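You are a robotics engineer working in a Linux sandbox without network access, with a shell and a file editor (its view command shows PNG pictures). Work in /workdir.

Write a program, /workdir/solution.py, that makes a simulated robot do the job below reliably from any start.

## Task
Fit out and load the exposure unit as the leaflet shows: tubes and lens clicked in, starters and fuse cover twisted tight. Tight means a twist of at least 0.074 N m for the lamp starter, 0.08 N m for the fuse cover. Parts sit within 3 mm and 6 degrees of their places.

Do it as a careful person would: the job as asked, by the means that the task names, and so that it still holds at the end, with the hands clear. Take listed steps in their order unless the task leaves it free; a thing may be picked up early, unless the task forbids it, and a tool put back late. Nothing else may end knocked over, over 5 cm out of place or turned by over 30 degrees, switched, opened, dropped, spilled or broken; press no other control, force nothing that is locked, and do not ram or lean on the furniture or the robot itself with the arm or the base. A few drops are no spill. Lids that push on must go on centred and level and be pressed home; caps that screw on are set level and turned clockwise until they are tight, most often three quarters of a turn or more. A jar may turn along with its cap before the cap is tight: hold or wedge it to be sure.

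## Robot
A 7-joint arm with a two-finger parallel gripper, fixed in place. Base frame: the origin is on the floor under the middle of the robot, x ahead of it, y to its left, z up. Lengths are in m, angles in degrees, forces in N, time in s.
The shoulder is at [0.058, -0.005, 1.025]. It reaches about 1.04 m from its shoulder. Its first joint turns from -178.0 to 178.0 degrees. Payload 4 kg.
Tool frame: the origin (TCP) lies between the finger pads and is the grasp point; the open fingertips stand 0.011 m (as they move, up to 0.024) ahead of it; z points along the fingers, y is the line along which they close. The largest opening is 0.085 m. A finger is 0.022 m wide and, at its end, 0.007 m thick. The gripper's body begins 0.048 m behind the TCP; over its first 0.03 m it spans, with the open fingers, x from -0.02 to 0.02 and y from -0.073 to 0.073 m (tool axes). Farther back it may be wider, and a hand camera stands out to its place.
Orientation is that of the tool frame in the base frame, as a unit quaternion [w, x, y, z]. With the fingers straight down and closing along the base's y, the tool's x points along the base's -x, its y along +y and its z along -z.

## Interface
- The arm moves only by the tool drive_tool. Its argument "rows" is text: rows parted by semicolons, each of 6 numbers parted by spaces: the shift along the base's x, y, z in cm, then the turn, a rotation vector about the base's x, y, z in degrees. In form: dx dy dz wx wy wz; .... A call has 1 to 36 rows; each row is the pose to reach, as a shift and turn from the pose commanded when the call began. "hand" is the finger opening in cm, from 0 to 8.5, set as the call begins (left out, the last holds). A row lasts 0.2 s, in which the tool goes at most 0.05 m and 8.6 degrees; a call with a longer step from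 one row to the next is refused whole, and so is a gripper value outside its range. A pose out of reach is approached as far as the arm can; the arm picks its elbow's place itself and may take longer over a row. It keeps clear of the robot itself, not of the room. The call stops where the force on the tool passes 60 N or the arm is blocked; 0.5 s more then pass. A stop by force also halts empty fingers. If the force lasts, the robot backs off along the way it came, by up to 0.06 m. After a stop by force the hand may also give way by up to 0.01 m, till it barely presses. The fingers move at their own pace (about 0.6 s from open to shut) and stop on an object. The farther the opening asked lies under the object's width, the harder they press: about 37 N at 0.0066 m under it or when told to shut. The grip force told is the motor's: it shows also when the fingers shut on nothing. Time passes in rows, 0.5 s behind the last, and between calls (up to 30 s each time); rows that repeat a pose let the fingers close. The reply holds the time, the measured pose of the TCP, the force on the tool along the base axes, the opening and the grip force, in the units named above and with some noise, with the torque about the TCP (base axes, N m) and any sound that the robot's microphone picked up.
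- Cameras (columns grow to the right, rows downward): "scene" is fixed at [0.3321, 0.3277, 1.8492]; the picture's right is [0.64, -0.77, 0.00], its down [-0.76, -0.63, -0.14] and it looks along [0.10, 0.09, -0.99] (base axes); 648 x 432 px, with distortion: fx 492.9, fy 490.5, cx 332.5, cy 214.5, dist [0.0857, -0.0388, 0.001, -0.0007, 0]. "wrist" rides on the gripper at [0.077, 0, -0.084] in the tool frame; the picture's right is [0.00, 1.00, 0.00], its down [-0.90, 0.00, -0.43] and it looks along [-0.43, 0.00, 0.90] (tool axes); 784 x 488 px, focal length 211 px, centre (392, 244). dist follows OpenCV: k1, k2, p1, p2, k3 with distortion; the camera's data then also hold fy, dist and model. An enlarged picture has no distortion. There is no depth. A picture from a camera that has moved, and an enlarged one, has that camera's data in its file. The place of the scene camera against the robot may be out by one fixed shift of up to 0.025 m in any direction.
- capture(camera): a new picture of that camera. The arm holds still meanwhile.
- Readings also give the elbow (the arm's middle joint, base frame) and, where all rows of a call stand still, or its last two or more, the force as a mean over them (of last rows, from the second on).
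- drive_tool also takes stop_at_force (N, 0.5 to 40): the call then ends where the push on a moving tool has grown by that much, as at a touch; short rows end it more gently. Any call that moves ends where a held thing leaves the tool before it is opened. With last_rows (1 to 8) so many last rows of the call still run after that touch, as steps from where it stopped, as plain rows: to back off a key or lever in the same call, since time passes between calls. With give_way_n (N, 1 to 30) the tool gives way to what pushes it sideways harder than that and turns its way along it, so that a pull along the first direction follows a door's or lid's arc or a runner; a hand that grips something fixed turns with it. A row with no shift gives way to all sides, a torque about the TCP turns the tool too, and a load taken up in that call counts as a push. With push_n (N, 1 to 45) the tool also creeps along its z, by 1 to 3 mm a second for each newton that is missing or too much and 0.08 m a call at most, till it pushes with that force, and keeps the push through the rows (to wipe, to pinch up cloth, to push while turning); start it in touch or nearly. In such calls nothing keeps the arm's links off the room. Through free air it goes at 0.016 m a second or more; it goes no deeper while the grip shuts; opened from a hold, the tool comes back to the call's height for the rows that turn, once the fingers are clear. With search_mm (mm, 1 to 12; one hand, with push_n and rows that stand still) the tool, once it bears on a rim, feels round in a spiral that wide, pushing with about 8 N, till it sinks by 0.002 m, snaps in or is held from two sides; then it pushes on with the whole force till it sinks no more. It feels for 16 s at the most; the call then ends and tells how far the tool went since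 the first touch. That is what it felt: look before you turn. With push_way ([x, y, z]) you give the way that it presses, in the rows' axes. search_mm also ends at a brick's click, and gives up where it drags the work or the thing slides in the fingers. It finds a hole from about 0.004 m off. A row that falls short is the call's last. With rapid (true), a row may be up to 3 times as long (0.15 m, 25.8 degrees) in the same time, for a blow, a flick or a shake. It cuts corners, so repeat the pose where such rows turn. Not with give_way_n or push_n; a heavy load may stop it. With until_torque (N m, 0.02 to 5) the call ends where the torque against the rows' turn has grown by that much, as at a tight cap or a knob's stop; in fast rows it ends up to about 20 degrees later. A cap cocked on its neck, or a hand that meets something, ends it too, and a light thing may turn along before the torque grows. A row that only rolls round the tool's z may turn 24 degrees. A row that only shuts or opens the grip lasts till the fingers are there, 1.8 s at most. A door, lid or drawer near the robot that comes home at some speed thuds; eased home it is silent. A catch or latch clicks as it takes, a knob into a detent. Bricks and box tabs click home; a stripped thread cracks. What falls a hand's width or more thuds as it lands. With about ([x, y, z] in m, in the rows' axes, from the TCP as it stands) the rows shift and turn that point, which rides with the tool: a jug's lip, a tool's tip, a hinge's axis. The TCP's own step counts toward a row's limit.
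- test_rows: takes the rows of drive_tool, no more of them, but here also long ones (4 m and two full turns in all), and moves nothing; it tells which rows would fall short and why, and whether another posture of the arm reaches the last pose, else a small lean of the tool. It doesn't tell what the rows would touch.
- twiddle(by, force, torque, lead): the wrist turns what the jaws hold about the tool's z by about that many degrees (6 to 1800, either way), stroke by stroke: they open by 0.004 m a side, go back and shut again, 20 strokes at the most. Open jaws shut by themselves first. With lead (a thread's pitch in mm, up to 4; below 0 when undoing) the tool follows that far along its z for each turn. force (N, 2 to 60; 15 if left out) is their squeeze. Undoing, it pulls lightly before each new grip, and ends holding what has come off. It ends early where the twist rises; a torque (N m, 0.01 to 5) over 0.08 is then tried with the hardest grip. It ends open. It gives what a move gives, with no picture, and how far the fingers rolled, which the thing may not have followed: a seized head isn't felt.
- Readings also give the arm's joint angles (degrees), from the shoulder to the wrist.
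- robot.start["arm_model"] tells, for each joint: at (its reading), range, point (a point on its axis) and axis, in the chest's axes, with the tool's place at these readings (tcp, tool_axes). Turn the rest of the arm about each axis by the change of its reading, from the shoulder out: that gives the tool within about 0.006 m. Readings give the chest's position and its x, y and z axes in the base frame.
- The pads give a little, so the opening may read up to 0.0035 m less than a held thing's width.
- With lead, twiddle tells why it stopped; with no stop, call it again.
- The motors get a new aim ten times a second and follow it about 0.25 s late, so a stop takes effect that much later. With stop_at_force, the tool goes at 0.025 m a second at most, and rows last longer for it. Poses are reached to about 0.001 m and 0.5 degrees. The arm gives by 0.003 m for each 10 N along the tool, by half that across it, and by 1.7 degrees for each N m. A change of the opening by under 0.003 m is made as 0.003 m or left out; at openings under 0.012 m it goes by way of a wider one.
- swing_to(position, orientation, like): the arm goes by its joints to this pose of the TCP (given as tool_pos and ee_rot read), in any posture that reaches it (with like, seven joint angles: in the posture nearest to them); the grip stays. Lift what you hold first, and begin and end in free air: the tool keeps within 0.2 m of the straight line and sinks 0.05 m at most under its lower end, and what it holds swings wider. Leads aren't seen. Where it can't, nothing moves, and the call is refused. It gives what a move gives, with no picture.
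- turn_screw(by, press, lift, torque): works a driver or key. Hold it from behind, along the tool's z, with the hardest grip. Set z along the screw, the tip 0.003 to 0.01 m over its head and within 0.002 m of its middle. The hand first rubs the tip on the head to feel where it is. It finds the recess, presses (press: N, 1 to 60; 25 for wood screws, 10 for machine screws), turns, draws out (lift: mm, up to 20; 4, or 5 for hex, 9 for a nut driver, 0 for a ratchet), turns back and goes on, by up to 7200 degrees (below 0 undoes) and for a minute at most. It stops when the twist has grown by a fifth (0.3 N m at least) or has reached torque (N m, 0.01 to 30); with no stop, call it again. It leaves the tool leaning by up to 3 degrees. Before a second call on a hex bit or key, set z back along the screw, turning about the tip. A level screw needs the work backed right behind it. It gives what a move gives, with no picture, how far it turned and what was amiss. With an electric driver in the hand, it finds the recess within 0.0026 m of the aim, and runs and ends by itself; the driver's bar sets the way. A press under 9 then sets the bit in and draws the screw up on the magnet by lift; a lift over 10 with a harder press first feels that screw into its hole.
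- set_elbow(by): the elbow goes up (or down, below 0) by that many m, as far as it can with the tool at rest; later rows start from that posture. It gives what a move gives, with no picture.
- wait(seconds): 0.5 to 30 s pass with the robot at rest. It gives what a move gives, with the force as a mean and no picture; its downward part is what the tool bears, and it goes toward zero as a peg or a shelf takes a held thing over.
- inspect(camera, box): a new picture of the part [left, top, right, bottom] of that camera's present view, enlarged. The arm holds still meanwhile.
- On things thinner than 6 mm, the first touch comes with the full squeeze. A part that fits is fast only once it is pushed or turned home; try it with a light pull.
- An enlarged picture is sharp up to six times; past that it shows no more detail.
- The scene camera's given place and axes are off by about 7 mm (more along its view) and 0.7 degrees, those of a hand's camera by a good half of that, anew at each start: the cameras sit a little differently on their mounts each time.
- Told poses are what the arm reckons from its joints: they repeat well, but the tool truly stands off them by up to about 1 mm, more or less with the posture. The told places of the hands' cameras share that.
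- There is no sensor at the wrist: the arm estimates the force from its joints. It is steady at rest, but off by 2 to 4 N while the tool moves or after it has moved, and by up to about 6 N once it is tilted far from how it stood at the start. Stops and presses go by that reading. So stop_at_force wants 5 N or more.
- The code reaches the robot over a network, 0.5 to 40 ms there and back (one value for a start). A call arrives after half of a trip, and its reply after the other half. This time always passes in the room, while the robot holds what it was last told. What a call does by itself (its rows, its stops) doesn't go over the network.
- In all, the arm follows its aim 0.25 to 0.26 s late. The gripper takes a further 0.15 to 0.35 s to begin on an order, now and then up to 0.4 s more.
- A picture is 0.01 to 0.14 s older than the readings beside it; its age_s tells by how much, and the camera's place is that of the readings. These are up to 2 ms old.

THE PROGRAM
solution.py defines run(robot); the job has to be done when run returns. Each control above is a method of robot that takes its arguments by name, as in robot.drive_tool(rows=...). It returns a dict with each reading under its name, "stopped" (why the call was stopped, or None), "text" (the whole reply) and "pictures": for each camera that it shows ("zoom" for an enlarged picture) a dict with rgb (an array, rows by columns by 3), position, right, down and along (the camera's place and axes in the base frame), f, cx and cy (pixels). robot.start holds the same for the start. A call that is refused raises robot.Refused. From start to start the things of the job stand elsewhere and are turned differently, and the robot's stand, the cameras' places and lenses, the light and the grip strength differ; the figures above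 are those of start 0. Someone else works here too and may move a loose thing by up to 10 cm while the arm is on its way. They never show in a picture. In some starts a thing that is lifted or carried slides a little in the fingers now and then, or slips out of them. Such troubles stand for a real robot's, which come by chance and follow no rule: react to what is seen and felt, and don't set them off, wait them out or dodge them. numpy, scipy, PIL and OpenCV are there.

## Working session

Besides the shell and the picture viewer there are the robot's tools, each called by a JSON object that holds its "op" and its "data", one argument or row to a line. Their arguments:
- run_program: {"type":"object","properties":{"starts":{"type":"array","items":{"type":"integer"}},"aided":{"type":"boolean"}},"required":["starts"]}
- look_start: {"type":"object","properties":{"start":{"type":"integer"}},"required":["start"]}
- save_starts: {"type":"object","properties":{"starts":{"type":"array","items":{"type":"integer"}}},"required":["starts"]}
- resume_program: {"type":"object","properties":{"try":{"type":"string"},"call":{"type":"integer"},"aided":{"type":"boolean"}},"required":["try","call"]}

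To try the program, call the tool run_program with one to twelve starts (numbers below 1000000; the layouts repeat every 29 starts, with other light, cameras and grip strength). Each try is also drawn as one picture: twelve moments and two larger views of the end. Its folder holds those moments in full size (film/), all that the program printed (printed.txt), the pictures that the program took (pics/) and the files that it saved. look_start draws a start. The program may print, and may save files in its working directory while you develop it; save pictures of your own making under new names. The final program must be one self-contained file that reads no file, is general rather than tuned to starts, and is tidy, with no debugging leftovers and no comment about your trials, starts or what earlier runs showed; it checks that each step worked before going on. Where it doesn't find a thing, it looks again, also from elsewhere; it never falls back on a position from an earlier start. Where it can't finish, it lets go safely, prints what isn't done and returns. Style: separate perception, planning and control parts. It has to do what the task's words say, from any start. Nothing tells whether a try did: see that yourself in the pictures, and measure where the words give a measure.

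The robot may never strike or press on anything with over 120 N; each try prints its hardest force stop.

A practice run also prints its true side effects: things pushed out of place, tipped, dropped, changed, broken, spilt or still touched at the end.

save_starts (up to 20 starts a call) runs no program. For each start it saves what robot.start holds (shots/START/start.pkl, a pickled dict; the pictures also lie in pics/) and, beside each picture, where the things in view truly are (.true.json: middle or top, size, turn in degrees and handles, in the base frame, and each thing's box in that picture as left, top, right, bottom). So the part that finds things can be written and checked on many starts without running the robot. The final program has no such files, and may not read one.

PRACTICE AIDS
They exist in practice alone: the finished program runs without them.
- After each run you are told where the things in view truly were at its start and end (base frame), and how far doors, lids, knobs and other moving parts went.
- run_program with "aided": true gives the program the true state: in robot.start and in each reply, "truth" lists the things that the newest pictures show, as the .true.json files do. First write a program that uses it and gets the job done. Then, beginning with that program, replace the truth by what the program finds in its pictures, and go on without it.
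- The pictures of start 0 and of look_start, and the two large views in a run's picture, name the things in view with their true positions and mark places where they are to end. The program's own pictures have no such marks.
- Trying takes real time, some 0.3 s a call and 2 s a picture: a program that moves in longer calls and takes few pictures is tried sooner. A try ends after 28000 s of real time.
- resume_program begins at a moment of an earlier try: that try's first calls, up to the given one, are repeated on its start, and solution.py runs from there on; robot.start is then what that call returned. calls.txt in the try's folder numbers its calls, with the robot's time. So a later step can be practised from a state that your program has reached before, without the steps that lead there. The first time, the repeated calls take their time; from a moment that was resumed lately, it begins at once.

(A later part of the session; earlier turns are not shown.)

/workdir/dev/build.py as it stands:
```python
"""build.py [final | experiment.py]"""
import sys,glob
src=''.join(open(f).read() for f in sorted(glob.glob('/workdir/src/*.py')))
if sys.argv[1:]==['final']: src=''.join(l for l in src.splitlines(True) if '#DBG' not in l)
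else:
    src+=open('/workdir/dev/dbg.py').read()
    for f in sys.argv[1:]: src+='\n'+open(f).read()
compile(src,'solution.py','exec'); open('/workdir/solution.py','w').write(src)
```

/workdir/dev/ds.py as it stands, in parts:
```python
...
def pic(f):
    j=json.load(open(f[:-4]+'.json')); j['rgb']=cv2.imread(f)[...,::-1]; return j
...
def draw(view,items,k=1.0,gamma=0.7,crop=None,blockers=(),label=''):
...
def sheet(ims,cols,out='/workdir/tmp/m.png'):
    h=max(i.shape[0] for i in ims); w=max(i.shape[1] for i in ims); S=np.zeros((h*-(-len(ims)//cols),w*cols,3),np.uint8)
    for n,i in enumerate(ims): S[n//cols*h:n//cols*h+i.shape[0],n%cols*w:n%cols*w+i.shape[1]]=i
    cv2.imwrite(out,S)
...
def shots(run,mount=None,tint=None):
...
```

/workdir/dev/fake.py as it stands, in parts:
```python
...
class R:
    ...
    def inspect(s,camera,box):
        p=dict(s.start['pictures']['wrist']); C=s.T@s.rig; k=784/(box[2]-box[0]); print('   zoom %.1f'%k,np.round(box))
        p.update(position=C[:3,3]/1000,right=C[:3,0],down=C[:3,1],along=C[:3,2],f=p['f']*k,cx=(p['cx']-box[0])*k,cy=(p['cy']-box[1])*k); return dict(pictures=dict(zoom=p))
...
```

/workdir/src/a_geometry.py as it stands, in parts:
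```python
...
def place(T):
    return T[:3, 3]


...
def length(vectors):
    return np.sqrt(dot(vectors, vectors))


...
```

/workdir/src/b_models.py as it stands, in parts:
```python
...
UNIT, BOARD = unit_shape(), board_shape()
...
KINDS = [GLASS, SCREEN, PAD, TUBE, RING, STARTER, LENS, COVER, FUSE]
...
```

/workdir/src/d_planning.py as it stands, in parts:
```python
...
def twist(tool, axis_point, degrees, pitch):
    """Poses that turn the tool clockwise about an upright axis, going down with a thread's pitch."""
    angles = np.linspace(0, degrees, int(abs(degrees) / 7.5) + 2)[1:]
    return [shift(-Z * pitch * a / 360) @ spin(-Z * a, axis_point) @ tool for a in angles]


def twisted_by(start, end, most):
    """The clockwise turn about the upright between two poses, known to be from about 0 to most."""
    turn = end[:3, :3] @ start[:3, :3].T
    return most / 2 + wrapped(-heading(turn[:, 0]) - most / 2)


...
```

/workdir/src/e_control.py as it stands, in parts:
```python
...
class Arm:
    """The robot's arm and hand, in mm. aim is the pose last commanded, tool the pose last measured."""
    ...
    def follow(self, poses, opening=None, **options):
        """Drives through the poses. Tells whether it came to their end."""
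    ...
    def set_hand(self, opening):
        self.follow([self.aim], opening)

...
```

```bash
cd /workdir; W=170 dev/L '015_start12' 62 92 | grep -v pic
```

```text
#62 t110 [0.4 55.4 44.9] F [-1.9 0.4 11.4] T [-0.25, 0.11, 0.07] w15.6 g32 [-51 56 14 68 -22 44 -64]
#63 t111 [0.4 55.4 44.9] F [-2.8 1.7 14.1] T [-0.23, 0.12, 0.06] w15.6 g32 [-51 56 14 68 -22 44 -63]
#64 t112 [0.3 55.2 44.8] F [-2.4 -0.3 16.4] T [-0.17, 0.13, 0.04] w15.6 g32 [-52 55 12 69 -20 42 -64]
#65 t113 [0.3 55.2 44.8] F [-2.1 0.7 18.8] T [-0.19, 0.14, 0.02] w15.6 g32 [-52 55 12 69 -20 42 -64]
#66 t114 [0.4 55.1 44.7] F [-2.1 0.4 20.7] T [-0.2, 0.11, 0.04] w15.6 g32 [-52 55 12 69 -20 42 -64]
#67 t115 [0.3 55.1 44.6] F [-2.6 0.9 24.2] T [-0.23, 0.08, 0.05] w15.6 g32 [-52 55 12 70 -20 41 -64]
#68 t116 [0.4 55. 44.6] F [-1.3 0.3 25.4] T [-0.24, 0.04, 0.02] w15.6 g32 [-52 55 11 70 -20 40 -64]
#69 t117 [0.4 55. 44.5] F [-2.7 2.3 29.6] T [-0.27, 0.04, 0.04] w15.6 g32 [-52 55 11 70 -20 40 -64]
#70 t118 [0.3 54.9 44.5] F [-2.7 2.1 31.9] T [-0.27, 0.0, 0.06] w15.6 g32 [-52 54 11 71 -20 40 -63]
#71 t118 [0.1 54.6 44.8] F [-2. 0.2 34.2] T [-0.31, -0.04, 0.07] w15.6 g32 [-52 54 11 71 -21 39 -63]
#72 t119 [0.1 54.6 44.8] F [-1.7 1.5 36.9] T [-0.33, -0.01, 0.08] w15.6 g32 [-52 54 11 72 -21 39 -63]
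#73 t121 [0.1 55. 43.9] F [-0.7 1.6 1.9] T [-0.21, 0.16, 0.07] w15.6 g32 [-52 54 11 72 -21 38 -63] stopped in row 2: the arm was blocked; the commanded pose is now the me
#74 t122 [0.1 55. 43.9] F [-0.7 1.8 2.2] T [-0.21, 0.14, 0.04] w15.6 g32 [-52 54 11 72 -21 38 -63]
#75 t122 [-0.1 55.3 42.9] F [1.6 -1.2 -0.2] T [0.12, 0.14, 0.05] w24.4 g0 [-52 54 11 72 -21 38 -63]
#76 t124 [0.1 41.5 85.5] F [1.3 -0.6 -0.7] T [-0.02, 0.18, 0.09] w24.4 g0 [-52 49 12 74 -20 41 -63]
* confirm <tube [0.5 60.4 26.6] ax [1. 0. -0.] s0.96 err [0.7 -0.2 -0.6] true tilt 9 yaw -0> 0.24
#78 t128 [-46.1 -67.2 149.2] F [1.9 -0.4 -1.5] T [-0.07, 0.02, -0.02] w85.2 g0 [-77 32 -22 102 -8 26 11]
#80 t131 [51.5 -7.3 177.2] F [-0.6 0.7 0.] T [-0.21, -0.14, 0.15] w85.2 g0 [-73 60 -16 34 -2 93 8]
#82 t133 [-71.1 25. 168.4] F [0.8 0.1 -0.8] T [-0.02, 0.05, 0.11] w85.2 g0 [-42 54 0 46 17 81 -16]
* examined <tube [0.5 60.4 26.6] ax [1. 0. -0.] s0.88 err [0.7 -0.2 -0.6] true tilt 9 yaw -0> <tube [-1.1 59.8 26.6] ax [1. -0. 0.] s0.89 err [-0.9 -0.8 -0.6] true tilt 9
* move lamp tube cost 0.5 tilt 15->15 goal [0. 60. 26.] seat grip [19.4 0. 0.] q7 -74->-74
#84 t139 [-0.7 43.4 88.4] F [1.4 -0.7 -1.6] T [0.02, 0.11, 0.03] w34.3 g0 [-55 51 5 68 -10 47 -71]
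* stand-off [-0.44 -1.2 0.03 0.14 -0.14 0.04] 0.96
#86 t140 [-0.4 46.4 80.2] F [2.7 1.5 -1.9] T [-0.14, 0.25, 0.17] w34.3 g0 [-56 52 5 68 -10 46 -71]
#87 t143 [0.2 56.1 44.3] F [1.5 0.6 0.1] T [-0.06, 0.02, 0.06] w34.3 g0 [-56 56 5 67 -11 44 -71]
#88 t144 [0.2 55.9 44.3] F [1.1 0.7 0.] T [-0.02, 0.08, 0.1] w15.6 g32 [-56 56 5 67 -11 44 -71]
#89 t145 [0.2 55.9 44.3] F [0.6 1.5 2.8] T [0.02, 0.12, 0.12] w15.6 g32 [-56 56 5 67 -11 44 -71]
#90 t146 [0.2 55.9 44.3] F [-0.5 3.1 6.7] T [0.05, 0.14, 0.11] w15.6 g32 [-56 56 5 67 -11 44 -70]
#91 t147 [0.2 55.9 44.2] F [-0.4 2.5 8.8] T [0.1, 0.17, 0.13] w15.6 g32 [-56 56 5 67 -11 43 -70]
#92 t148 [0.2 55.9 44.2] F [-1.3 3.8 11.3] T [0.11, 0.17, 0.11] w15.6 g32 [-56 56 4 67 -11 43 -70]
```

```bash
cd /workdir; N=1 W=165 dev/L '015_start10' 165 700 | grep -vE "stand-off|examined|^#[0-9]+  ?<|seat \[" | head -150
```

```text
#166 * in hand [0.01 0.01 -0.65 -0. -0.14 0.08] 0.90 <starter [343.1 -123. 49.7] ax [0.3 -0.95 0.] s1.00 err [-0.1 -0.3 -0.5] true tilt 90 yaw -163>
#168 * in hand [0.41 0.05 0.09 0.01 -0.07 -0.01] 0.74 <starter [343.2 -122.6 24.5] ax [0.3 -0.95 0.] s1.00 err [-0. 0.1 0.3] true tilt 90 yaw -163>
#179 * move lamp starter cost 6.1 tilt 29->59 goal [379. -170. 17.] stage grip [18. 0. 16.7] q7 113->-35
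#187 * in hand [0.66 0.39 -0.09 0.02 1.1 -0.11] 0.71 <starter [378.2 -171.1 55.4] ax [-0.01 0.02 1.] s1.00 err [-0.4 -0.4 0.2] true tilt 0 yaw -63>
#189 * in hand [0.26 -0.33 -0.38 0.06 -0.53 -0.07] 0.44 <starter [379. -170.7 30.5] ax [0. -0.01 1.] s1.00 err [0.3 0. 0.3] true tilt 1 yaw -63>
#189 * SETBACK the lamp starter sits askew in the fingers
#204 * survey 
#210 * move lamp starter cost 0.1 tilt 0->0 goal [181. 75. 65.] seat grip [0. 0. 23.3] q7 79->24
#217 * in hand [0.85 -0.05 -0.46 -0.09 0.13 -0.02] 0.92 <starter [180.9 75.8 112.9] ax [-0. -0.01 1.] s1.00 err [0. 0.2 0.6] true tilt 1 yaw -104>
#217 * unit [0.29 -0.04 0.] 0.85
#219 * in hand [0.03 0.26 -0.99 0. -0.38 0.01] 0.99 <starter [180.3 75. 87.9] ax [0. 0.01 1.] s1.00 err [-0.3 1. 1.6] true tilt 0 yaw -104>
#222 * felt 2.94 [0.71 0.37 2.96 0.12 -0.12 -0.]
#223 * turned 92.97 170 120
#226 * confirm <starter [180.7 74.7 65.1] ax [0. -0. 1.] s0.89 err [-0.6 -0.1 -0.2] true tilt 0 yaw 172> 0.17
#226 * SEAT lamp starter 5
#232 * move lamp starter cost 1.2 tilt 0->0 goal [343. -123. 11.] stage grip [19.3 0. 6.] q7 14->65
#239 * in hand [-0.86 0.09 0.23 -0.01 0.3 -0.53] 0.83 <starter [344.1 -123. 49.3] ax [0.31 -0.95 -0.01] s1.00 err [0.4 0.5 0.1] true tilt 90 yaw -162>
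#241 * in hand [-0.22 0.18 -0.08 -0.06 -0.13 0.1] 0.76 <starter [343.8 -123.2 24.6] ax [0.3 -0.95 0.] s1.00 err [0.9 -0.3 0.3] true tilt 90 yaw -165>
#251 * move lamp starter cost 6.2 tilt 37->51 goal [236. -159. 17.] stage grip [17.4 0. 18.6] q7 125->-33
#258 * in hand [0.99 -0.1 0.27 0.39 0.92 -1.58] 0.84 <starter [236.9 -158.4 55.] ax [-0.03 -0.01 1.] s1.00 err [-0. 0. -0.2] true tilt 2 yaw -36>
#260 * in hand [0.1 0.33 -0.3 0.23 -0.11 -0.32] 0.64 <starter [236.4 -158.8 31.] ax [-0.01 -0.01 1.] s1.00 err [0.2 0.3 -0.3] true tilt 0 yaw -36>
#270 * move lamp starter cost 0.2 tilt 0->0 goal [131. 75. 65.] seat grip [0. 0. 23.3] q7 -14->20
#277 * in hand [0.09 0.33 -0.68 0.14 -0.01 -0.02] 0.96 <starter [132. 75. 113.9] ax [0.01 0. 1.] s1.00 err [0.2 0.3 0.6] true tilt 0 yaw 24>
#277 * unit [0.03 -0.19 -0.03] 0.82
#279 * in hand [0.27 -0.34 -0.76 -0.09 -0.16 0.01] 0.98 <starter [131.5 74.7 88.4] ax [0.01 0. 1.] s1.00 err [0.5 0.6 1.1] true tilt 0 yaw 24>
#282 * felt 3.07 [0.43 0.57 3.07 0.1 -0.27 -0.]
#284 * searched 3.07
#284 * SETBACK the lamp starter does not go in
#298 * survey 
#304 * move lamp starter cost 0.2 tilt 0->0 goal [131. 75. 65.] seat grip [0. 0. 23.3] q7 -58->20
#311 * in hand [0.34 0.1 -0.43 0.27 -0. -0.04] 0.91 <starter [131. 74.9 112.4] ax [0. 0. 1.] s1.00 err [0. 0.7 0.1] true tilt 0 yaw -174>
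#311 * unit [-0.33 0.02 -0.09] 0.79
#313 * in hand [0.75 -0.02 -0.71 -0.05 -0.49 -0.04] 0.98 <starter [130.8 75.2 88.3] ax [-0. 0.01 1.] s1.00 err [-0.3 0.6 1.] true tilt 0 yaw -174>
#316 * felt 2.48 [0.19 0.08 2.49 0.28 -0.3 0.]
#317 * turned 93.95 170 125
#320 * confirm <starter [131.1 74.8 65.2] ax [0. -0. 1.] s0.91 err [0. 0.2 -0.1] true tilt 0 yaw 100> 0.10
#320 * SEAT lamp starter 6
#326 * move lamp starter cost 1.5 tilt 0->0 goal [355. -123. 11.] stage grip [-19.3 0. -10.] q7 61->-115
#333 * in hand [-0.55 -0.12 -0.58 0.05 0.76 0.01] 0.98 <starter [354.6 -122.2 49.9] ax [0.29 -0.96 0.01] s1.00 err [0. 1.1 -0.3] true tilt 91 yaw -161>
#335 * in hand [0.08 0.16 -0.17 -0.17 -0.05 0.06] 0.98 <starter [354.6 -123. 24.9] ax [0.29 -0.96 -0.] s1.00 err [-0. 0.2 0.6] true tilt 91 yaw -157>
#346 * move lamp starter cost 6.1 tilt 37->51 goal [248. -147. 17.] stage grip [17.4 0. 18.6] q7 123->-35
#353 * in hand [1.15 -0.09 0.54 0.29 0.66 -1.12] 0.83 <starter [248.5 -146.7 54.7] ax [-0.02 -0.01 1.] s1.00 err [0.6 0.3 0.4] true tilt 1 yaw -39>
#355 * in hand [0.06 0.15 -0.35 0.03 -0.35 0.49] 0.60 <starter [248.4 -146.3 31.] ax [0.01 -0. 1.] s1.00 err [0.5 -0.8 -0.2] true tilt 0 yaw -39>
#366 * move lamp starter cost 0.2 tilt 0->0 goal [181. 25. 65.] seat grip [0. 0. 23.3] q7 -13->86
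#373 * in hand [0.17 0.07 -0.08 0.18 0.68 -0.02] 0.89 <starter [180.6 25.7 112.4] ax [0.01 -0. 1.] s1.00 err [-0.2 0.4 0.1] true tilt 0 yaw 83>
#373 * unit [0.27 -0.06 0.02] 0.76
#375 * in hand [0.42 -0.2 -1.34 0.13 -0.69 0.02] 0.98 <starter [180. 25.8 88.7] ax [-0.01 0. 1.] s1.00 err [-0.5 0.8 1.4] true tilt 0 yaw 83>
#378 * felt 2.83 [0.07 0.42 2.83 0.21 -0.08 0.]
#379 * turned 11.55 235 60
#380 * turned 86.26 225 70
#383 * confirm <starter [181.2 24.6 65.2] ax [-0. -0. 1.] s0.86 err [-0. 0.3 -0.1] true tilt 0 yaw -2> 0.18
#383 * SEAT lamp starter 7
#389 * move lamp starter cost 7.0 tilt 29->59 goal [295. -111. 17.] stage grip [18. 0. 10.7] q7 -20->138
#396 * in hand [-0.18 0.18 -1.15 0.02 0.18 0.15] 0.93 <starter [296.1 -111.2 56.] ax [0. -0. 1.] s1.00 err [1.2 -0.2 0.8] true tilt 0 yaw -58>
#398 * in hand [0.15 -0.36 0.25 0. -0.06 0.03] 0.92 <starter [295.5 -110.8 31.] ax [-0. -0.01 1.] s1.00 err [1.3 -0.5 0.7] true tilt 1 yaw -57>
#409 * move lamp starter cost 0.2 tilt 0->0 goal [131. 25. 65.] seat grip [0. 0. 23.3] q7 -40->82
#416 * in hand [-0.03 0.12 -0.23 0.08 0.32 -0.01] 0.92 <starter [131.7 25.2 113.1] ax [-0. -0. 1.] s1.00 err [-0.8 0.3 -0.2] true tilt 0 yaw 87>
#416 * unit [0.6 0.19 -0.04] 0.67
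#418 * in hand [0.24 0.12 -0.7 -0.06 -0.45 0.09] 0.96 <starter [131.2 24.9 88.6] ax [-0.01 0. 1.] s1.00 err [-0.3 1.2 1.4] true tilt 0 yaw 87>
#421 * felt 2.23 [-0.09 0.13 2.25 0.27 0.11 0.16]
#422 * turned 93.41 230 65
#425 * confirm <starter [130.8 24.1 65.2] ax [-0. -0. 1.] s0.88 err [0.1 -0.3 -0.1] true tilt 0 yaw 1> 0.36
#425 * SEAT fuse 8
#431 * move fuse cost 0.4 tilt 0->0 goal [136. -50. 67.] seat grip [0. 0. 29.5] q7 5->-4
#438 * in hand [0.99 -0.08 0.55 0.43 -0.08 -0.] 0.82 <fuse [135.9 -49.7 130.4] ax [0.01 -0.01 1.] s1.00 err [-0.1 0.1 0.2] true tilt 1 yaw -43>
#438 * unit [-0.23 -0.15 0.01] 0.77
#440 * in hand [0.37 0.22 -1.27 0.15 0.27 0.] 0.88 <fuse [136.4 -50.4 106.7] ax [-0. -0. 1.] s1.00 err [0.3 0.6 1.4] true tilt 0 yaw -42>
#442 * felt -2.10 [-0.1 0.03 -2.1 0.07 -0.22 0.36]
#445 * confirm <fuse [135.8 -51.1 67.1] ax [-0. -0. 1.] s0.89 err [-0.3 -0.1 -0.2] true tilt 0 yaw -41> 0.42
#445 * SEAT pilot lens 9
#452 * move pilot lens cost 1.9 tilt 0->0 goal [185. -75. 58.] seat grip [0. 0. 17.8] q7 -75->76
#459 * in hand [0.16 0.2 0.45 -0.03 -3.1 0.01] 1.00 <lens [184.7 -75. 105.7] ax [-0.04 0.04 1.] s1.00 err [0.5 -0.2 -1.5] true tilt 1 yaw 97>
#459 * unit [0.15 -0.07 0.03] 0.76
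#461 * in hand [0.31 -0. -0.48 -0.1 2.71 0.2] 1.00 <lens [184.6 -75. 82.3] ax [0.03 -0.04 1.] s1.00 err [0.5 0. 0.] true tilt 2 yaw 97>
#464 * felt 0.92 [-0.36 -0.42 0.92 -0.05 0.04 0.]
#472 * confirm <lens [185.3 -75.6 58.1] ax [0. -0. 1.] s0.99 err [0.6 0.1 -0.1] true tilt 0 yaw 97> 0.25
#472 * SEAT fuse cover 10
#478 * move fuse cover cost 0.3 tilt 0->0 goal [136. -50. 78.] seat grip [0. 0. 22.9] q7 -11->70
#485 * in hand [-0.23 0.17 -0.24 -0.11 0.03 -0.07] 0.70 <cover [135.7 -49.5 140.2] ax [-0. -0. 1.] s1.00 err [-0.2 0.2 -0.1] true tilt 0 yaw -135>
#485 * unit [-0.14 0.04 -0.03] 0.65
#487 * in hand [-0.31 0.04 -0.34 -0.28 0.36 -1.16] 0.65 <cover [135.6 -49.5 115.] ax [0. -0.01 1.] s1.00 err [1. 0.1 -0.3] true tilt 0 yaw -135>
#490 * felt 4.82 [0.08 -0.21 4.82 0. -0.14 -0.08]
#494 * turned 7.08 295 75
#495 * turned 38.59 285 10
#500 * turned 333.74 295 40
#505 * turned 343.39 295 295
#506 * turned 369.64 285 10
#511 * turned 664.88 295 35
#516 * turned 709.16 295 295
#519 * confirm <cover [136.6 -50.5 78.] ax [0. -0. 1.] s0.85 err [0.6 0.4 -0.3] true tilt 0 yaw -121> 0.32
#519 * SEAT glass top 11
#526 * move glass top cost 1.4 tilt 0->0 goal [-0. 0. 56.] seat grip [-90. 0. 24.] q7 -24->0
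#533 * in hand [0. -0.38 3.47 2.01 0.65 0.06] 0.78 <top [-0.1 -0.7 99.2] ax 1.9/-0.4 s1.00 err [-0.1 -0.1 -0.2] true tilt 2 yaw 0>
#533 * unit [-0.45 0.21 -0.15] 0.93
#535 * in hand [-0.19 0.11 -0.36 0.59 0.03 0.1] 0.88 <top [0.2 -0.7 77.5] ax 0.8/-0.2 s1.00 err [-0.3 -0.2 0.2] true tilt 1 yaw -1>
#537 * felt 0.94 [0.21 0.19 0.93 -0.13 -0.18 -0.4]
#540 * confirm <top [-0.2 -0.5 56.6] ax 0.1/-0.3 s0.86 err [-0.1 0.6 0.3] true tilt 0 yaw -1> 0.29
#540 * SEAT coated screen 12
#546 * move coated screen cost 2.0 tilt 0->0 goal [0. 0. 64.] seat grip [0. 71. 26.9] q7 -48->-78
#553 * in hand [-0.21 -0.41 0.11 -0.04 0.32 -0.13] 0.87 <screen [-0.8 0.2 116.4] ax 0.2/0.1 s1.00 err [0.1 0.6 0.1] true tilt 0 yaw 0>
#553 * unit [0.39 -0.4 0.18] 0.85
#555 * in hand [-0.27 0.24 0.44 0.03 -0.18 0.04] 0.82 <screen [0. -0.2 91.4] ax 0.1/-0.1 s1.00 err [0. 0.3 -0.9] true tilt 0 yaw 0>
#557 * felt -0.23 [0.26 -0.23 -0.24 0.1 0.06 -0.07]
#560 * confirm <screen [0.4 -0.6 64.3] ax 0.0/-0.1 s0.88 err [0.5 -0.2 -0.] true tilt 0 yaw 0> 0.29
#560 * SEAT pressure pad 13
#566 * move pressure pad cost 0.0 tilt 7->7 goal [0. 0. 90.] seat grip [2.3 1.4 29.8] q7 15->48
#573 * in hand [2.12 -1.24 -3.86 0.62 2.53 0.02] 0.60 <pad [-2.1 0.8 157.8] ax 2.3/-0.2 s1.00 err [-2.1 1.3 4.5] true tilt 0 yaw 0>
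#573 * unit [-0.59 -0.37 -0.05] 0.91
#575 * in hand [2.27 0.14 8.45 0.14 1.39 -0.2] 0.51 <pad [-1.6 2.2 120.5] ax 1.3/-0.0 s1.00 err [-3.2 3.4 -4.8] true tilt 3 yaw 0>
#577 * in hand [3.76 -0.23 -8.06 0.33 1.71 0.18] 0.55 <pad [-2. 2. 161.5] ax 1.7/-0.1 s1.00 err [-5.7 6.7 3.2] true tilt 4 yaw 0>
#577 * unit [0.13 0.14 0.01] 0.90
#579 * in hand [3.48 -1. -5.74 0.53 1.83 -0.01] 0.53 <pad [-2.4 2.4 159.3] ax 1.7/-0.1 s1.00 err [-7.5 8.7 9.] true tilt 6 yaw 0>
#579 * unit [0.12 0.13 0.] 0.91
#581 * in hand [2.63 -0.37 -1.25 0.62 1.72 0.05] 0.60 <pad [-2. 1.8 155.1] ax 1.8/-0.2 s1.00 err [-10. 11.2 9.8] true tilt 7 yaw 0>
#581 * unit [-0.2 -0.09 -0.04] 0.91
#583 * in hand [3.91 -1.69 -10.59 1.07 2.28 0.41] 0.51 <pad [-4.1 2.5 138.9] ax 2.3/-0.5 s1.00 err [-14.3 13.8 19.6] true tilt 9 yaw 0>
#585 * in hand [1.65 0.51 -5.02 -0.31 1.2 0.21] 0.44 <pad [2.2 0.9 158.1] ax 1.2/-0.2 s1.00 err [16. 15.1 23.8] true tilt 12 yaw -89>
#585 * unit [0.34 0.33 0.12] 0.73
#593 * SETBACK the arm does not get there
#607 * survey 
#613 * move pressure pad cost 0.0 tilt 3->0 goal [0. 0. 90.] seat grip [0. 0. 28.5] q7 -33->-79
#620 * in hand [0.03 0.04 0.84 0. -0.58 -0.38] 0.70 <pad [-0.8 -0.5 152.] ax 0.7/0.0 s1.00 err [-0.3 0.6 -2.3] true tilt 0 yaw 0>
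#620 * unit [-0.07 0.03 -0.09] 0.82
#622 * in hand [0.4 -1.15 -1.77 0.38 0.41 -0.11] 0.67 <pad [-0.8 0.7 129.8] ax 0.7/-0.2 s1.00 err [0.4 1.1 -0.5] true tilt 1 yaw -1>
#626 * felt 1.16 [-0.37 0.08 1.16 0.02 0.13 -0.16]
#629 * confirm <pad [-0.6 0.8 90.5] ax 0.5/-0.1 s0.72 err [-0.2 0.5 -0.9] true tilt 0 yaw 0> 0.41
#629 * SEAT ring weight 14
#636 * move ring weight cost 0.8 tilt 0->0 goal [0. 0. 89.] seat grip [0. 0. 16.7] q7 68->-34
#643 * in hand [-0.19 -0.06 0.47 -0.07 -0.02 0.07] 0.92 <weight [-0.2 -0.2 174.1] ax [-0. 0. 1.] s1.00 err [-0.5 0.2 -0.2] true tilt 0 yaw -146>
#643 * unit [-0.1 -0.38 0.08] 0.87
#645 * in hand [0.14 0.34 -0.77 -0.08 0.1 -0.02] 0.94 <weight [-0.1 0.8 150.2] ax [-0. -0. 1.] s1.00 err [-0.2 -0.6 -0.1] true tilt 0 yaw -146>
#648 * felt 1.80 [-0.36 0.3 1.79 -0.02 -0.08 0.]
#651 * confirm <weight [-1.3 0.8 89.1] ax [-0. -0. 1.] s0.59 err [-0.7 0.2 -1.2] true tilt 0 yaw -147> 0.59
#657 * SEAT ring weight 15
#663 * move ring weight cost 1.0 tilt 0->0 goal [0. 0. 105.] seat grip [0. 0. 16.7] q7 18->-4
#670 * in hand [0.15 -0.09 -0.14 0.09 -0.11 0.1] 0.93 <weight [0.3 -0.3 174.6] ax [0. -0. 1.] s1.00 err [0.2 -0.2 -0.7] true tilt 0 yaw -60>
#670 * unit [-0.34 0.35 -0.06] 0.82
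#672 * in hand [0.28 0.01 -0.51 0.06 0.25 -0.1] 0.91 <weight [-0. 1.5 150.2] ax [0. -0.01 1.] s1.00 err [-0.6 0.1 -0.1] true tilt 0 yaw -60>
#675 * felt 0.83 [0.28 0.43 0.84 -0.15 -0.02 0.]
#678 * confirm <weight [-0.1 0.2 105.4] ax [-0. 0.01 1.] s0.73 err [0. -0.4 -0.9] true tilt 0 yaw -60> 0.17
```

```bash
cd /workdir; W=190 dev/L '015_start10' 222 225 | grep -v pic;  W=190 dev/L '015_start10' 378 381 | grep -v pic; W=190 dev/L '015_start10' 490 518 | grep -v pic | sed 's/; the commanded.*//'
cat > dev/v.py <<'E'
"""v.py run size cols pic[:kindword] ... : pictures with the believed poses drawn"""
from ds import *
V=shots(sys.argv[1]); size=int(sys.argv[2]); K={k.name:k for k in KINDS}; ims=[]
calls=[e['call'] for e in V.log]
for a in sys.argv[4:]:
    c,*w=a.split(':'); v=V[calls.index(int(c))]; e=v.e
    items=[(K[n].shape,T) for n,T,f,h in e['things'] if w and w[0] in n]+([(UNIT,e['bench'])] if w and w[0]=='unit' else [])
    ims.append(draw(v,items,size/784,0.8,label=a))
sheet(ims,int(sys.argv[3]))
E
cd dev; python v.py 015_start10 784 2 189:starter 219:starter 573:pad 575:pad
```

```text
#222 t370 [181.1 74.3 89.8] F [-0.5 -0.1 1.6] T [0.11, -0.26, 0.16] w21.1 g37 [16 59 -12 49 10 73 20] stopped in row 2: FORCE; the commanded pose now lies on the row's line, as far along as 
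* felt 2.94 [0.71 0.37 2.96 0.12 -0.12 -0.]
#223 t374 [178.9 74.7 88.7] F [-2.6 -0.7 -0.6] T [0.09, -0.46, 0.09] w21.1 g37 [23 58 8 50 -7 72 -65] stopped in row 14: the torque grew by the amount asked; the commanded pose is now the me
* turned 92.97 170 120
#224 t375 [180.3 75.1 88.8] F [0.1 0.7 0.3] T [0.0, -0.15, 0.16] w29.5 g0 [23 58 8 49 -7 72 -65]
#225 t376 [179.8 74.5 133.7] F [-1.7 0.5 0.8] T [0.02, -0.3, 0.05] w29.5 g0 [23 56 8 46 -7 78 -65]
#378 t645 [181.5 24.8 89.7] F [-3.4 0.5 0.4] T [-0.08, -0.57, 0.05] w21.1 g37 [1 58 -41 63 36 70 66] stopped in row 2: FORCE; the commanded pose now lies on the row's line, as far along as t
* felt 2.83 [0.07 0.42 2.83 0.21 -0.08 0.]
#379 t646 [181.5 24.7 89.5] F [-2.6 0.2 -2.2] T [-0.02, -0.34, 0.1] w21.1 g37 [2 57 -38 63 33 70 56] stopped in row 3: the torque grew by the amount asked; the commanded pose is now the meas
* turned 11.55 235 60
#380 t649 [180.9 24.7 88.8] F [-1.6 0.7 0.4] T [-0.04, -0.3, -0.01] w21.1 g37 [9 54 -20 63 18 66 -10] stopped in row 11: the torque grew by the amount asked; the commanded pose is now the me
* turned 86.26 225 70
#381 t650 [180.9 24.7 88.8] F [-1.5 0.3 0.3] T [0.01, -0.31, 0.03] w30.0 g0 [9 54 -20 63 18 66 -10]
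#490 t828 [135.8 -50. 105.2] F [-2.8 0.9 0.9] T [-0.07, -0.53, 0.0] w27.6 g37 [6 42 -22 84 18 57 57] stopped in row 3: FORCE
* felt 4.82 [0.08 -0.21 4.82 0. -0.14 -0.08]
#491 t830 [135.1 -49.3 105.2] F [-2.5 1.2 0.4] T [-0.13, -0.42, 0.04] w35.5 g0 [6 43 -22 84 18 57 57]
#492 t832 [135.3 -50.6 105.4] F [-1.8 -0.2 0.2] T [0.0, -0.33, -0.05] w35.5 g0 [-3 47 -40 84 33 61 120]
#493 t833 [135.3 -50.6 105.4] F [-1.8 0.4 0.4] T [-0.04, -0.36, -0.05] w27.1 g36 [-3 47 -40 84 33 61 120]
#494 t834 [135.2 -50.5 105.3] F [-2.3 1.9 0.2] T [-0.14, -0.36, 0.01] w27.1 g38 [-2 46 -39 84 32 61 114] stopped in row 3: the torque grew by the amount asked
* turned 7.08 295 75
#495 t836 [135.2 -50.1 105.2] F [-2. 1.4 -0.2] T [-0.2, -0.33, -0.05] w27.1 g37 [2 44 -31 84 25 59 87] stopped in row 5: the torque grew by the amount asked
* turned 38.59 285 10
#496 t837 [135.1 -50.1 105.1] F [-2.2 1.2 -0.4] T [-0.15, -0.36, -0.03] w35.5 g0 [2 44 -31 84 25 59 87]
#497 t839 [135.1 -51.3 105.1] F [-2.5 1.5 0.9] T [-0.22, -0.45, 0.12] w35.5 g0 [-3 47 -41 85 34 61 121]
#498 t840 [134.9 -51.1 105.2] F [-2.7 2. 0.6] T [-0.1, -0.56, 0.08] w27.1 g36 [-3 47 -41 85 34 61 121]
#499 t848 [136.4 -51.3 103.8] F [-1.6 0. -0.3] T [0.0, -0.38, 0.02] w27.1 g37 [35 41 28 87 -22 56 -100]
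#500 t850 [135.8 -51.5 103.7] F [-2. 2.4 0.8] T [-0.26, -0.26, 0.11] w27.1 g37 [39 43 35 87 -28 58 -126] stopped in row 4: the torque grew by the amount asked
* turned 333.74 295 40
#501 t851 [135.9 -51.5 103.6] F [-1.9 1.9 1.] T [-0.25, -0.31, 0.13] w35.5 g0 [39 43 35 87 -28 58 -126]
#502 t859 [135.1 -50.3 103.6] F [-0.7 0.4 0.5] T [-0.06, -0.1, 0.05] w35.5 g0 [0 45 -34 84 28 59 96]
#503 t860 [135.5 -50.5 103.5] F [-2.7 1.3 -0.6] T [-0.25, -0.44, 0.13] w35.5 g0 [-4 47 -41 84 34 61 122]
#504 t861 [135.3 -50.7 103.3] F [-3.9 -0.6 -0.2] T [-0.1, -0.48, 0.01] w27.6 g37 [-4 47 -41 84 34 61 121]
#505 t862 [135.3 -50.7 103.2] F [-2. 0.5 0.] T [-0.04, -0.33, 0.0] w27.6 g37 [-2 46 -39 84 32 60 113] stopped in row 3: the torque grew by the amount asked
* turned 343.39 295 295
#506 t865 [135.3 -50.3 103.1] F [-2.2 0.1 -0.3] T [0.0, -0.34, 0.01] w27.6 g37 [1 45 -32 84 26 59 91] stopped in row 5: the torque grew by the amount asked
* turned 369.64 285 10
#507 t866 [135.3 -50.3 103.2] F [-2. 0.2 -0.3] T [0.01, -0.31, 0.01] w35.5 g0 [1 45 -32 84 26 59 91]
#508 t867 [135.1 -51.1 102.4] F [-0.5 0.9 1.6] T [-0.06, -0.21, 0.12] w35.5 g0 [-4 47 -41 85 34 60 120]
#509 t868 [135.1 -50.9 103.5] F [-1.7 1. 0.7] T [-0.02, -0.34, 0.2] w27.1 g37 [-4 47 -41 85 34 61 120]
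#510 t876 [136.3 -51.3 102.] F [-1.9 1.9 0.6] T [-0.18, -0.1, 0.05] w27.1 g36 [35 42 28 87 -22 57 -101]
#511 t878 [135.9 -51.4 101.8] F [-1.2 2.4 -0.7] T [-0.02, -0.22, 0.05] w27.1 g37 [39 43 35 87 -28 58 -126]
* turned 664.88 295 35
#512 t879 [136.5 -51.7 101.8] F [-1.6 1.2 -0.2] T [-0.04, -0.3, 0.05] w35.3 g0 [39 43 35 87 -28 58 -126]
#513 t887 [135.3 -50.3 101.1] F [-2.4 1. 1.4] T [-0.14, -0.4, -0.02] w35.3 g0 [0 45 -34 84 28 59 95]
#514 t888 [135.8 -51.2 101.8] F [-1.1 0.3 -0.3] T [0.0, -0.17, 0.04] w35.3 g0 [-4 47 -41 85 34 61 120]
#515 t889 [135.6 -50.7 101.5] F [-1.1 1.3 -0.8] T [0.14, -0.28, 0.02] w27.1 g37 [-4 47 -41 85 34 60 120]
#516 t892 [135.5 -50.4 101.3] F [-1.9 0.9 -0.2] T [-0.14, -0.35, 0.04] w27.1 g37 [2 44 -30 84 25 58 83] stopped in row 7: the torque grew by the amount asked
* turned 709.16 295 295
#517 t893 [135.4 -50.3 101.3] F [-1.8 1. -0.3] T [-0.15, -0.33, 0.13] w35.5 g0 [2 44 -30 84 25 58 83]
#518 t895 [135.5 -50.1 146.8] F [-1.5 2.9 -0.6] T [-0.36, -0.28, 0.16] w35.5 g0 [1 41 -31 81 23 64 84]
```

View /workdir/tmp/m.png

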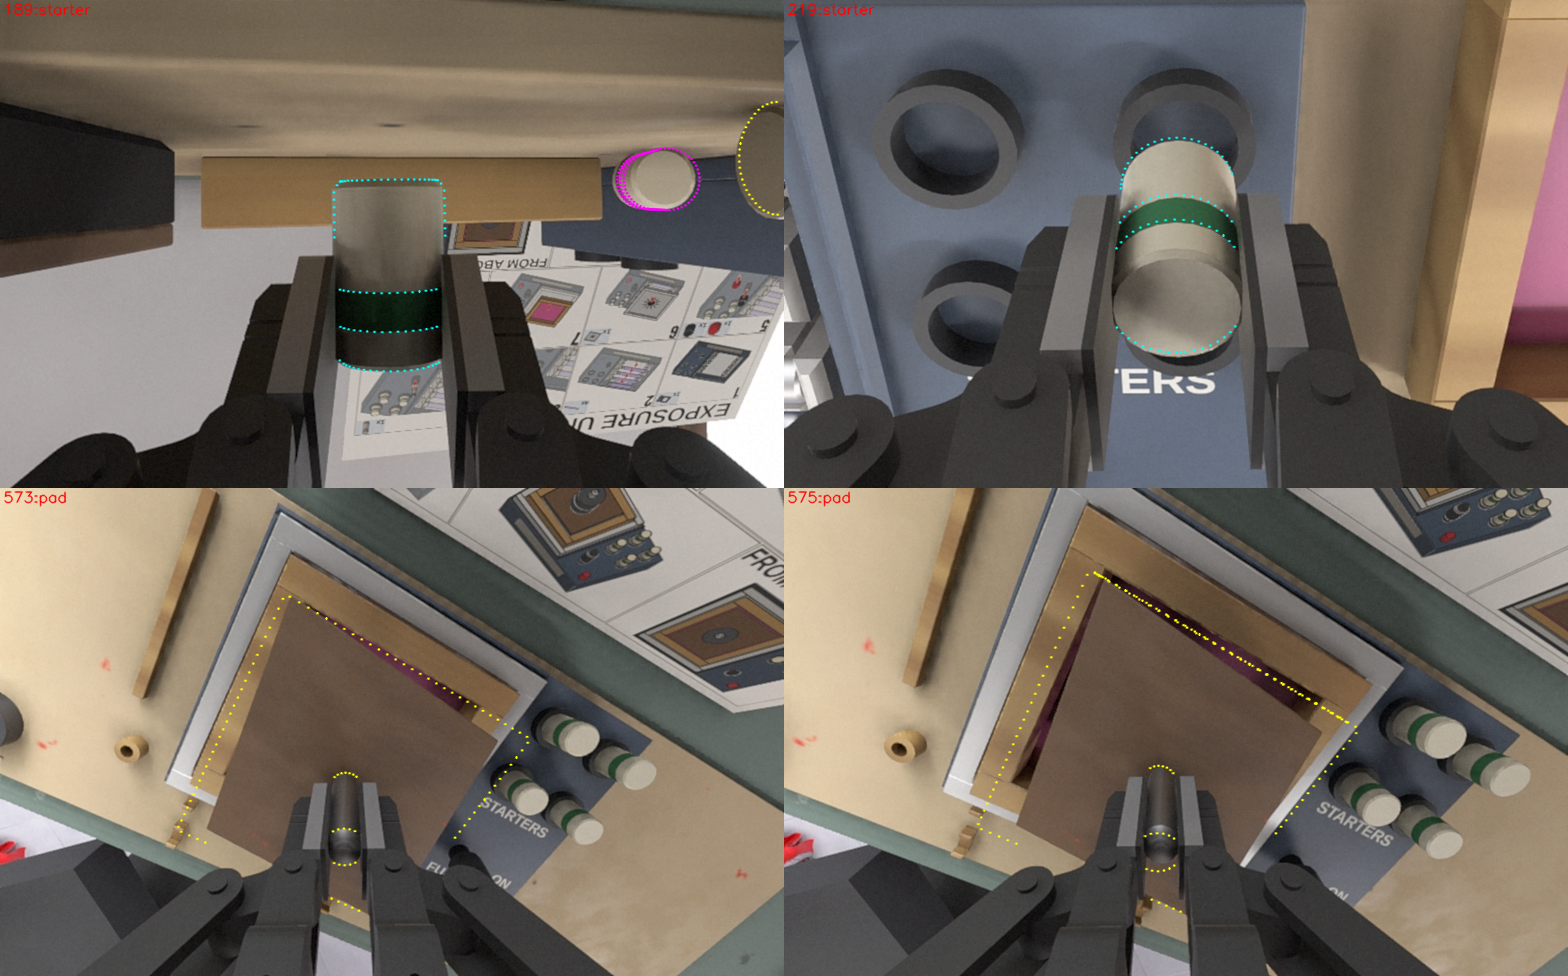

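```bash
cd /workdir/dev; W=250 ./L '015_start10' 561 574 | grep -E "pic|exam|stand"; python - <<'E'
from ds import *
V=shots('015_start10'); calls=[e['call'] for e in V.log]
for c in (566,568,573):
    e=V.log[calls.index(c)]; print(c,[t for t in e['truth'] if 'pad' in t['name']], [place(T) for n,T,f,h in e['things'] if 'pad' in n])
E
python v.py 015_start10 640 2 562:pad 564:pad 568:pad 622:pad
```

```text
#562 pic 167
#564 pic 168
#566 pic 169
* examined <pad [494.7 -147.5 37.] ax 0.0/16.0 s0.91 err [-0.1 0.3 -0.2] true tilt 0 yaw -74> <pad [494.2 -147.5 37.] ax 0.0/16.0 s0.83 err [-0.6 0.3 -0.2] true tilt 0 yaw -74> <pad [494.2 -147.5 37.] ax 0.0/16.0 s0.83 err [-0.6 0.3 -0.2] true tilt 0
#568 pic 170
* stand-off [0.19 -0.09 -0.04 0.03 0.03 0.01] 0.93
#573 pic 171
566 [{'name': 'pressure pad', 'centre': [0.743, -0.153, 0.789], 'size': [0.118, 0.118, 0.074], 'yaw': -119.0, 'tilt': 0, 'foot_top_z': [0.752, 0.826]}] [array([ 743.14, -152.73,  788.78])]
568 [{'name': 'pressure pad', 'centre': [0.743, -0.153, 0.789], 'size': [0.118, 0.118, 0.074], 'yaw': -119.0, 'tilt': 0, 'foot_top_z': [0.752, 0.826]}] [array([ 742.77, -152.4 ,  788.77])]
573 [{'name': 'pressure pad', 'centre': [0.499, 0.302, 0.905], 'size': [0.118, 0.118, 0.074], 'yaw': -45.0, 'tilt': 0, 'foot_top_z': [0.868, 0.943]}] [array([499.2 , 302.53, 905.41])]
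```

View /workdir/tmp/m.png

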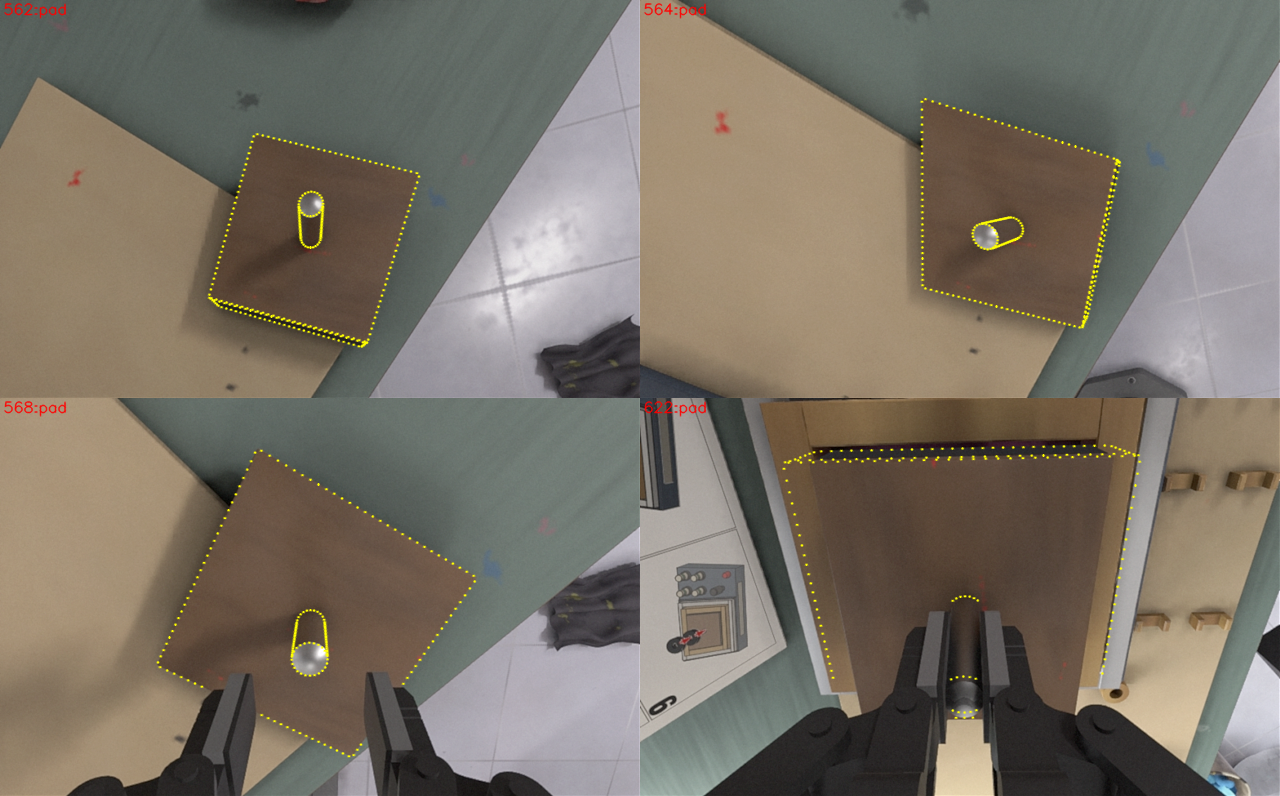

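```bash
cd /workdir; cat > dev/x2.py <<'E'
def experiment(robot):
    arm=Arm(robot); c=place(arm.tool); t0=arm.tool; out=[]
    def tr():
        r=robot.inspect(camera='wrist',box=[300,200,484,400])
        l=[t for t in r['truth'] if length(np.array(t['centre'])*1000-c)<45 and t['name'] in('lamp starter','fuse cover')]
        return (l[0]['yaw'],l[0]['centre'][2]) if l else None
    print(tr())
    for k in range(1,31):
        arm.follow(twist(arm.aim,c,5 if k>1 else 60,4 if k<8 else 0))
        print('%.1f T%.3f F%.1f'%(twisted_by(t0,arm.tool,250),arm.torque[2],arm.force[2]),arm.heard,arm.stopped or '',tr() if k%2 else '',end=' | ')
    arm.set_hand(30); print('open',arm.torque,tr())
E
sed -i 's/        DUMP(); w=_S\[.w.\]/        DUMP(); w=_S["w"]\n        if w is None: return/' dev/dbg.py; python dev/build.py dev/x2.py 2>&1 | tail -3
```

```text
(no output)
```

{"op": "resume_program", "data": {
  "try": "015_start10",
  "call": 222,
  "aided": true
}}

```text
start 10: the program ran to its end; ended at 396 s after 48 calls; force stops 0; side effects: none; picture: runs/016_start10/film.png
truly, at the start (base frame, m): ring weight middle [0.195, 0.386, 0.76], turned -45.0 degrees; ring weight middle [0.12, 0.413, 0.76], turned -40.0 degrees; cartridge fuse middle [0.305, 0.326, 0.771], turned -45.0 degrees; glass top middle [0.328, 0.491, 0.768], turned -45.0 degrees; coated screen middle [0.757, 0.086, 0.765], turned -45.0 degrees; pressure pad middle [0.742, -0.153, 0.789], turned -119.0 degrees; lamp tube middle [0.376, 0.227, 0.764], turned -45.0 degrees; lamp tube middle [0.496, 0.107, 0.764], turned -45.0 degrees; lamp tube middle [0.343, 0.194, 0.764], turned -45.0 degrees; lamp tube middle [0.463, 0.074, 0.764], turned -45.0 degrees; lamp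 starter middle [0.619, 0.063, 0.763], turned -34.0 degrees; lamp starter middle [0.632, -0.033, 0.763], turned 60.0 degrees; lamp starter middle [0.533, 0.001, 0.763], turned 43.0 degrees; lamp starter middle [0.566, -0.043, 0.763], turned 83.0 degrees; fuse cover middle [0.164, 0.46, 0.767], turned 155.0 degrees; pilot lens middle [0.24, 0.342, 0.762], turned -45.0 degrees
truly, at the end (base frame, m): ring weight middle [0.195, 0.386, 0.76], turned -45.0 degrees; ring weight middle [0.12, 0.413, 0.76], turned -40.0 degrees; cartridge fuse middle [0.305, 0.326, 0.771], turned -45.0 degrees; glass top middle [0.328, 0.491, 0.768], turned -45.0 degrees; coated screen middle [0.757, 0.086, 0.765], turned -45.0 degrees; pressure pad middle [0.742, -0.153, 0.789], turned -119.0 degrees; lamp tube middle [0.484, 0.288, 0.778], turned 135.0 degrees; lamp tube middle [0.513, 0.316, 0.778], turned -45.0 degrees; lamp tube middle [0.456, 0.26, 0.778], turned 135.0 degrees; lamp tube middle [0.541, 0.344, 0.778], turned -45.0 degrees; lamp starter middle [0.621, 0.062, 0.762], turned -23.0 degrees; lamp starter middle [0.679, 0.227, 0.817], turned 121.0 degrees; lamp starter middle [0.533, 0.004, 0.763], turned 105.0 degrees; lamp starter middle [0.568, -0.041, 0.763], turned 54.0 degrees; fuse cover middle [0.164, 0.46, 0.767], turned 155.0 degrees; pilot lens middle [0.24, 0.342, 0.762], turned -45.0 degrees
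(-149.0, 0.818)
59.9 T0.090 F-1.2   (151.0, 0.817) | 64.9 T0.100 F1.3    | 69.7 T0.220 F-1.4   (142.0, 0.817) | 74.7 T0.070 F0.9    | 79.7 T0.200 F-1.4   (132.0, 0.817) | 84.6 T0.140 F0.0    | 89.7 T0.180 F0.1   (122.0, 0.817) | 94.1 T0.470 F-0.6    | 99.3 T0.490 F-0.5   (120.0, 0.817) | 104.0 T0.550 F-0.7    | 109.3 T0.290 F-1.3   (120.0, 0.817) | 114.2 T0.280 F-0.5    | 119.2 T0.410 F-0.3   (120.0, 0.817) | 124.1 T0.320 F-0.9    | 129.5 T0.270 F-0.1   (120.0, 0.817) | 134.4 T0.250 F-0.6    | 139.5 T0.260 F0.6   (120.0, 0.817) | 144.1 T0.440 F0.9    | 149.3 T0.340 F-0.7   (120.0, 0.817) | 154.5 T0.310 F0.8    | 159.3 T0.220 F1.8   (120.0, 0.817) | 164.3 T0.440 F0.0    | 169.2 T0.410 F1.1   (120.0, 0.817) | 175.0 T0.360 F-1.3    | 180.1 T0.230 F-0.8   (121.0, 0.817) | 184.5 T0.380 F-1.7    | 189.8 T0.480 F-0.4   (120.0, 0.817) | 194.7 T0.420 F0.1    | 200.0 T0.210 F1.4   (120.0, 0.817) | 205.0 T0.400 F0.8    | open [ 0.27 -0.45  0.08] (121.0, 0.817)
```

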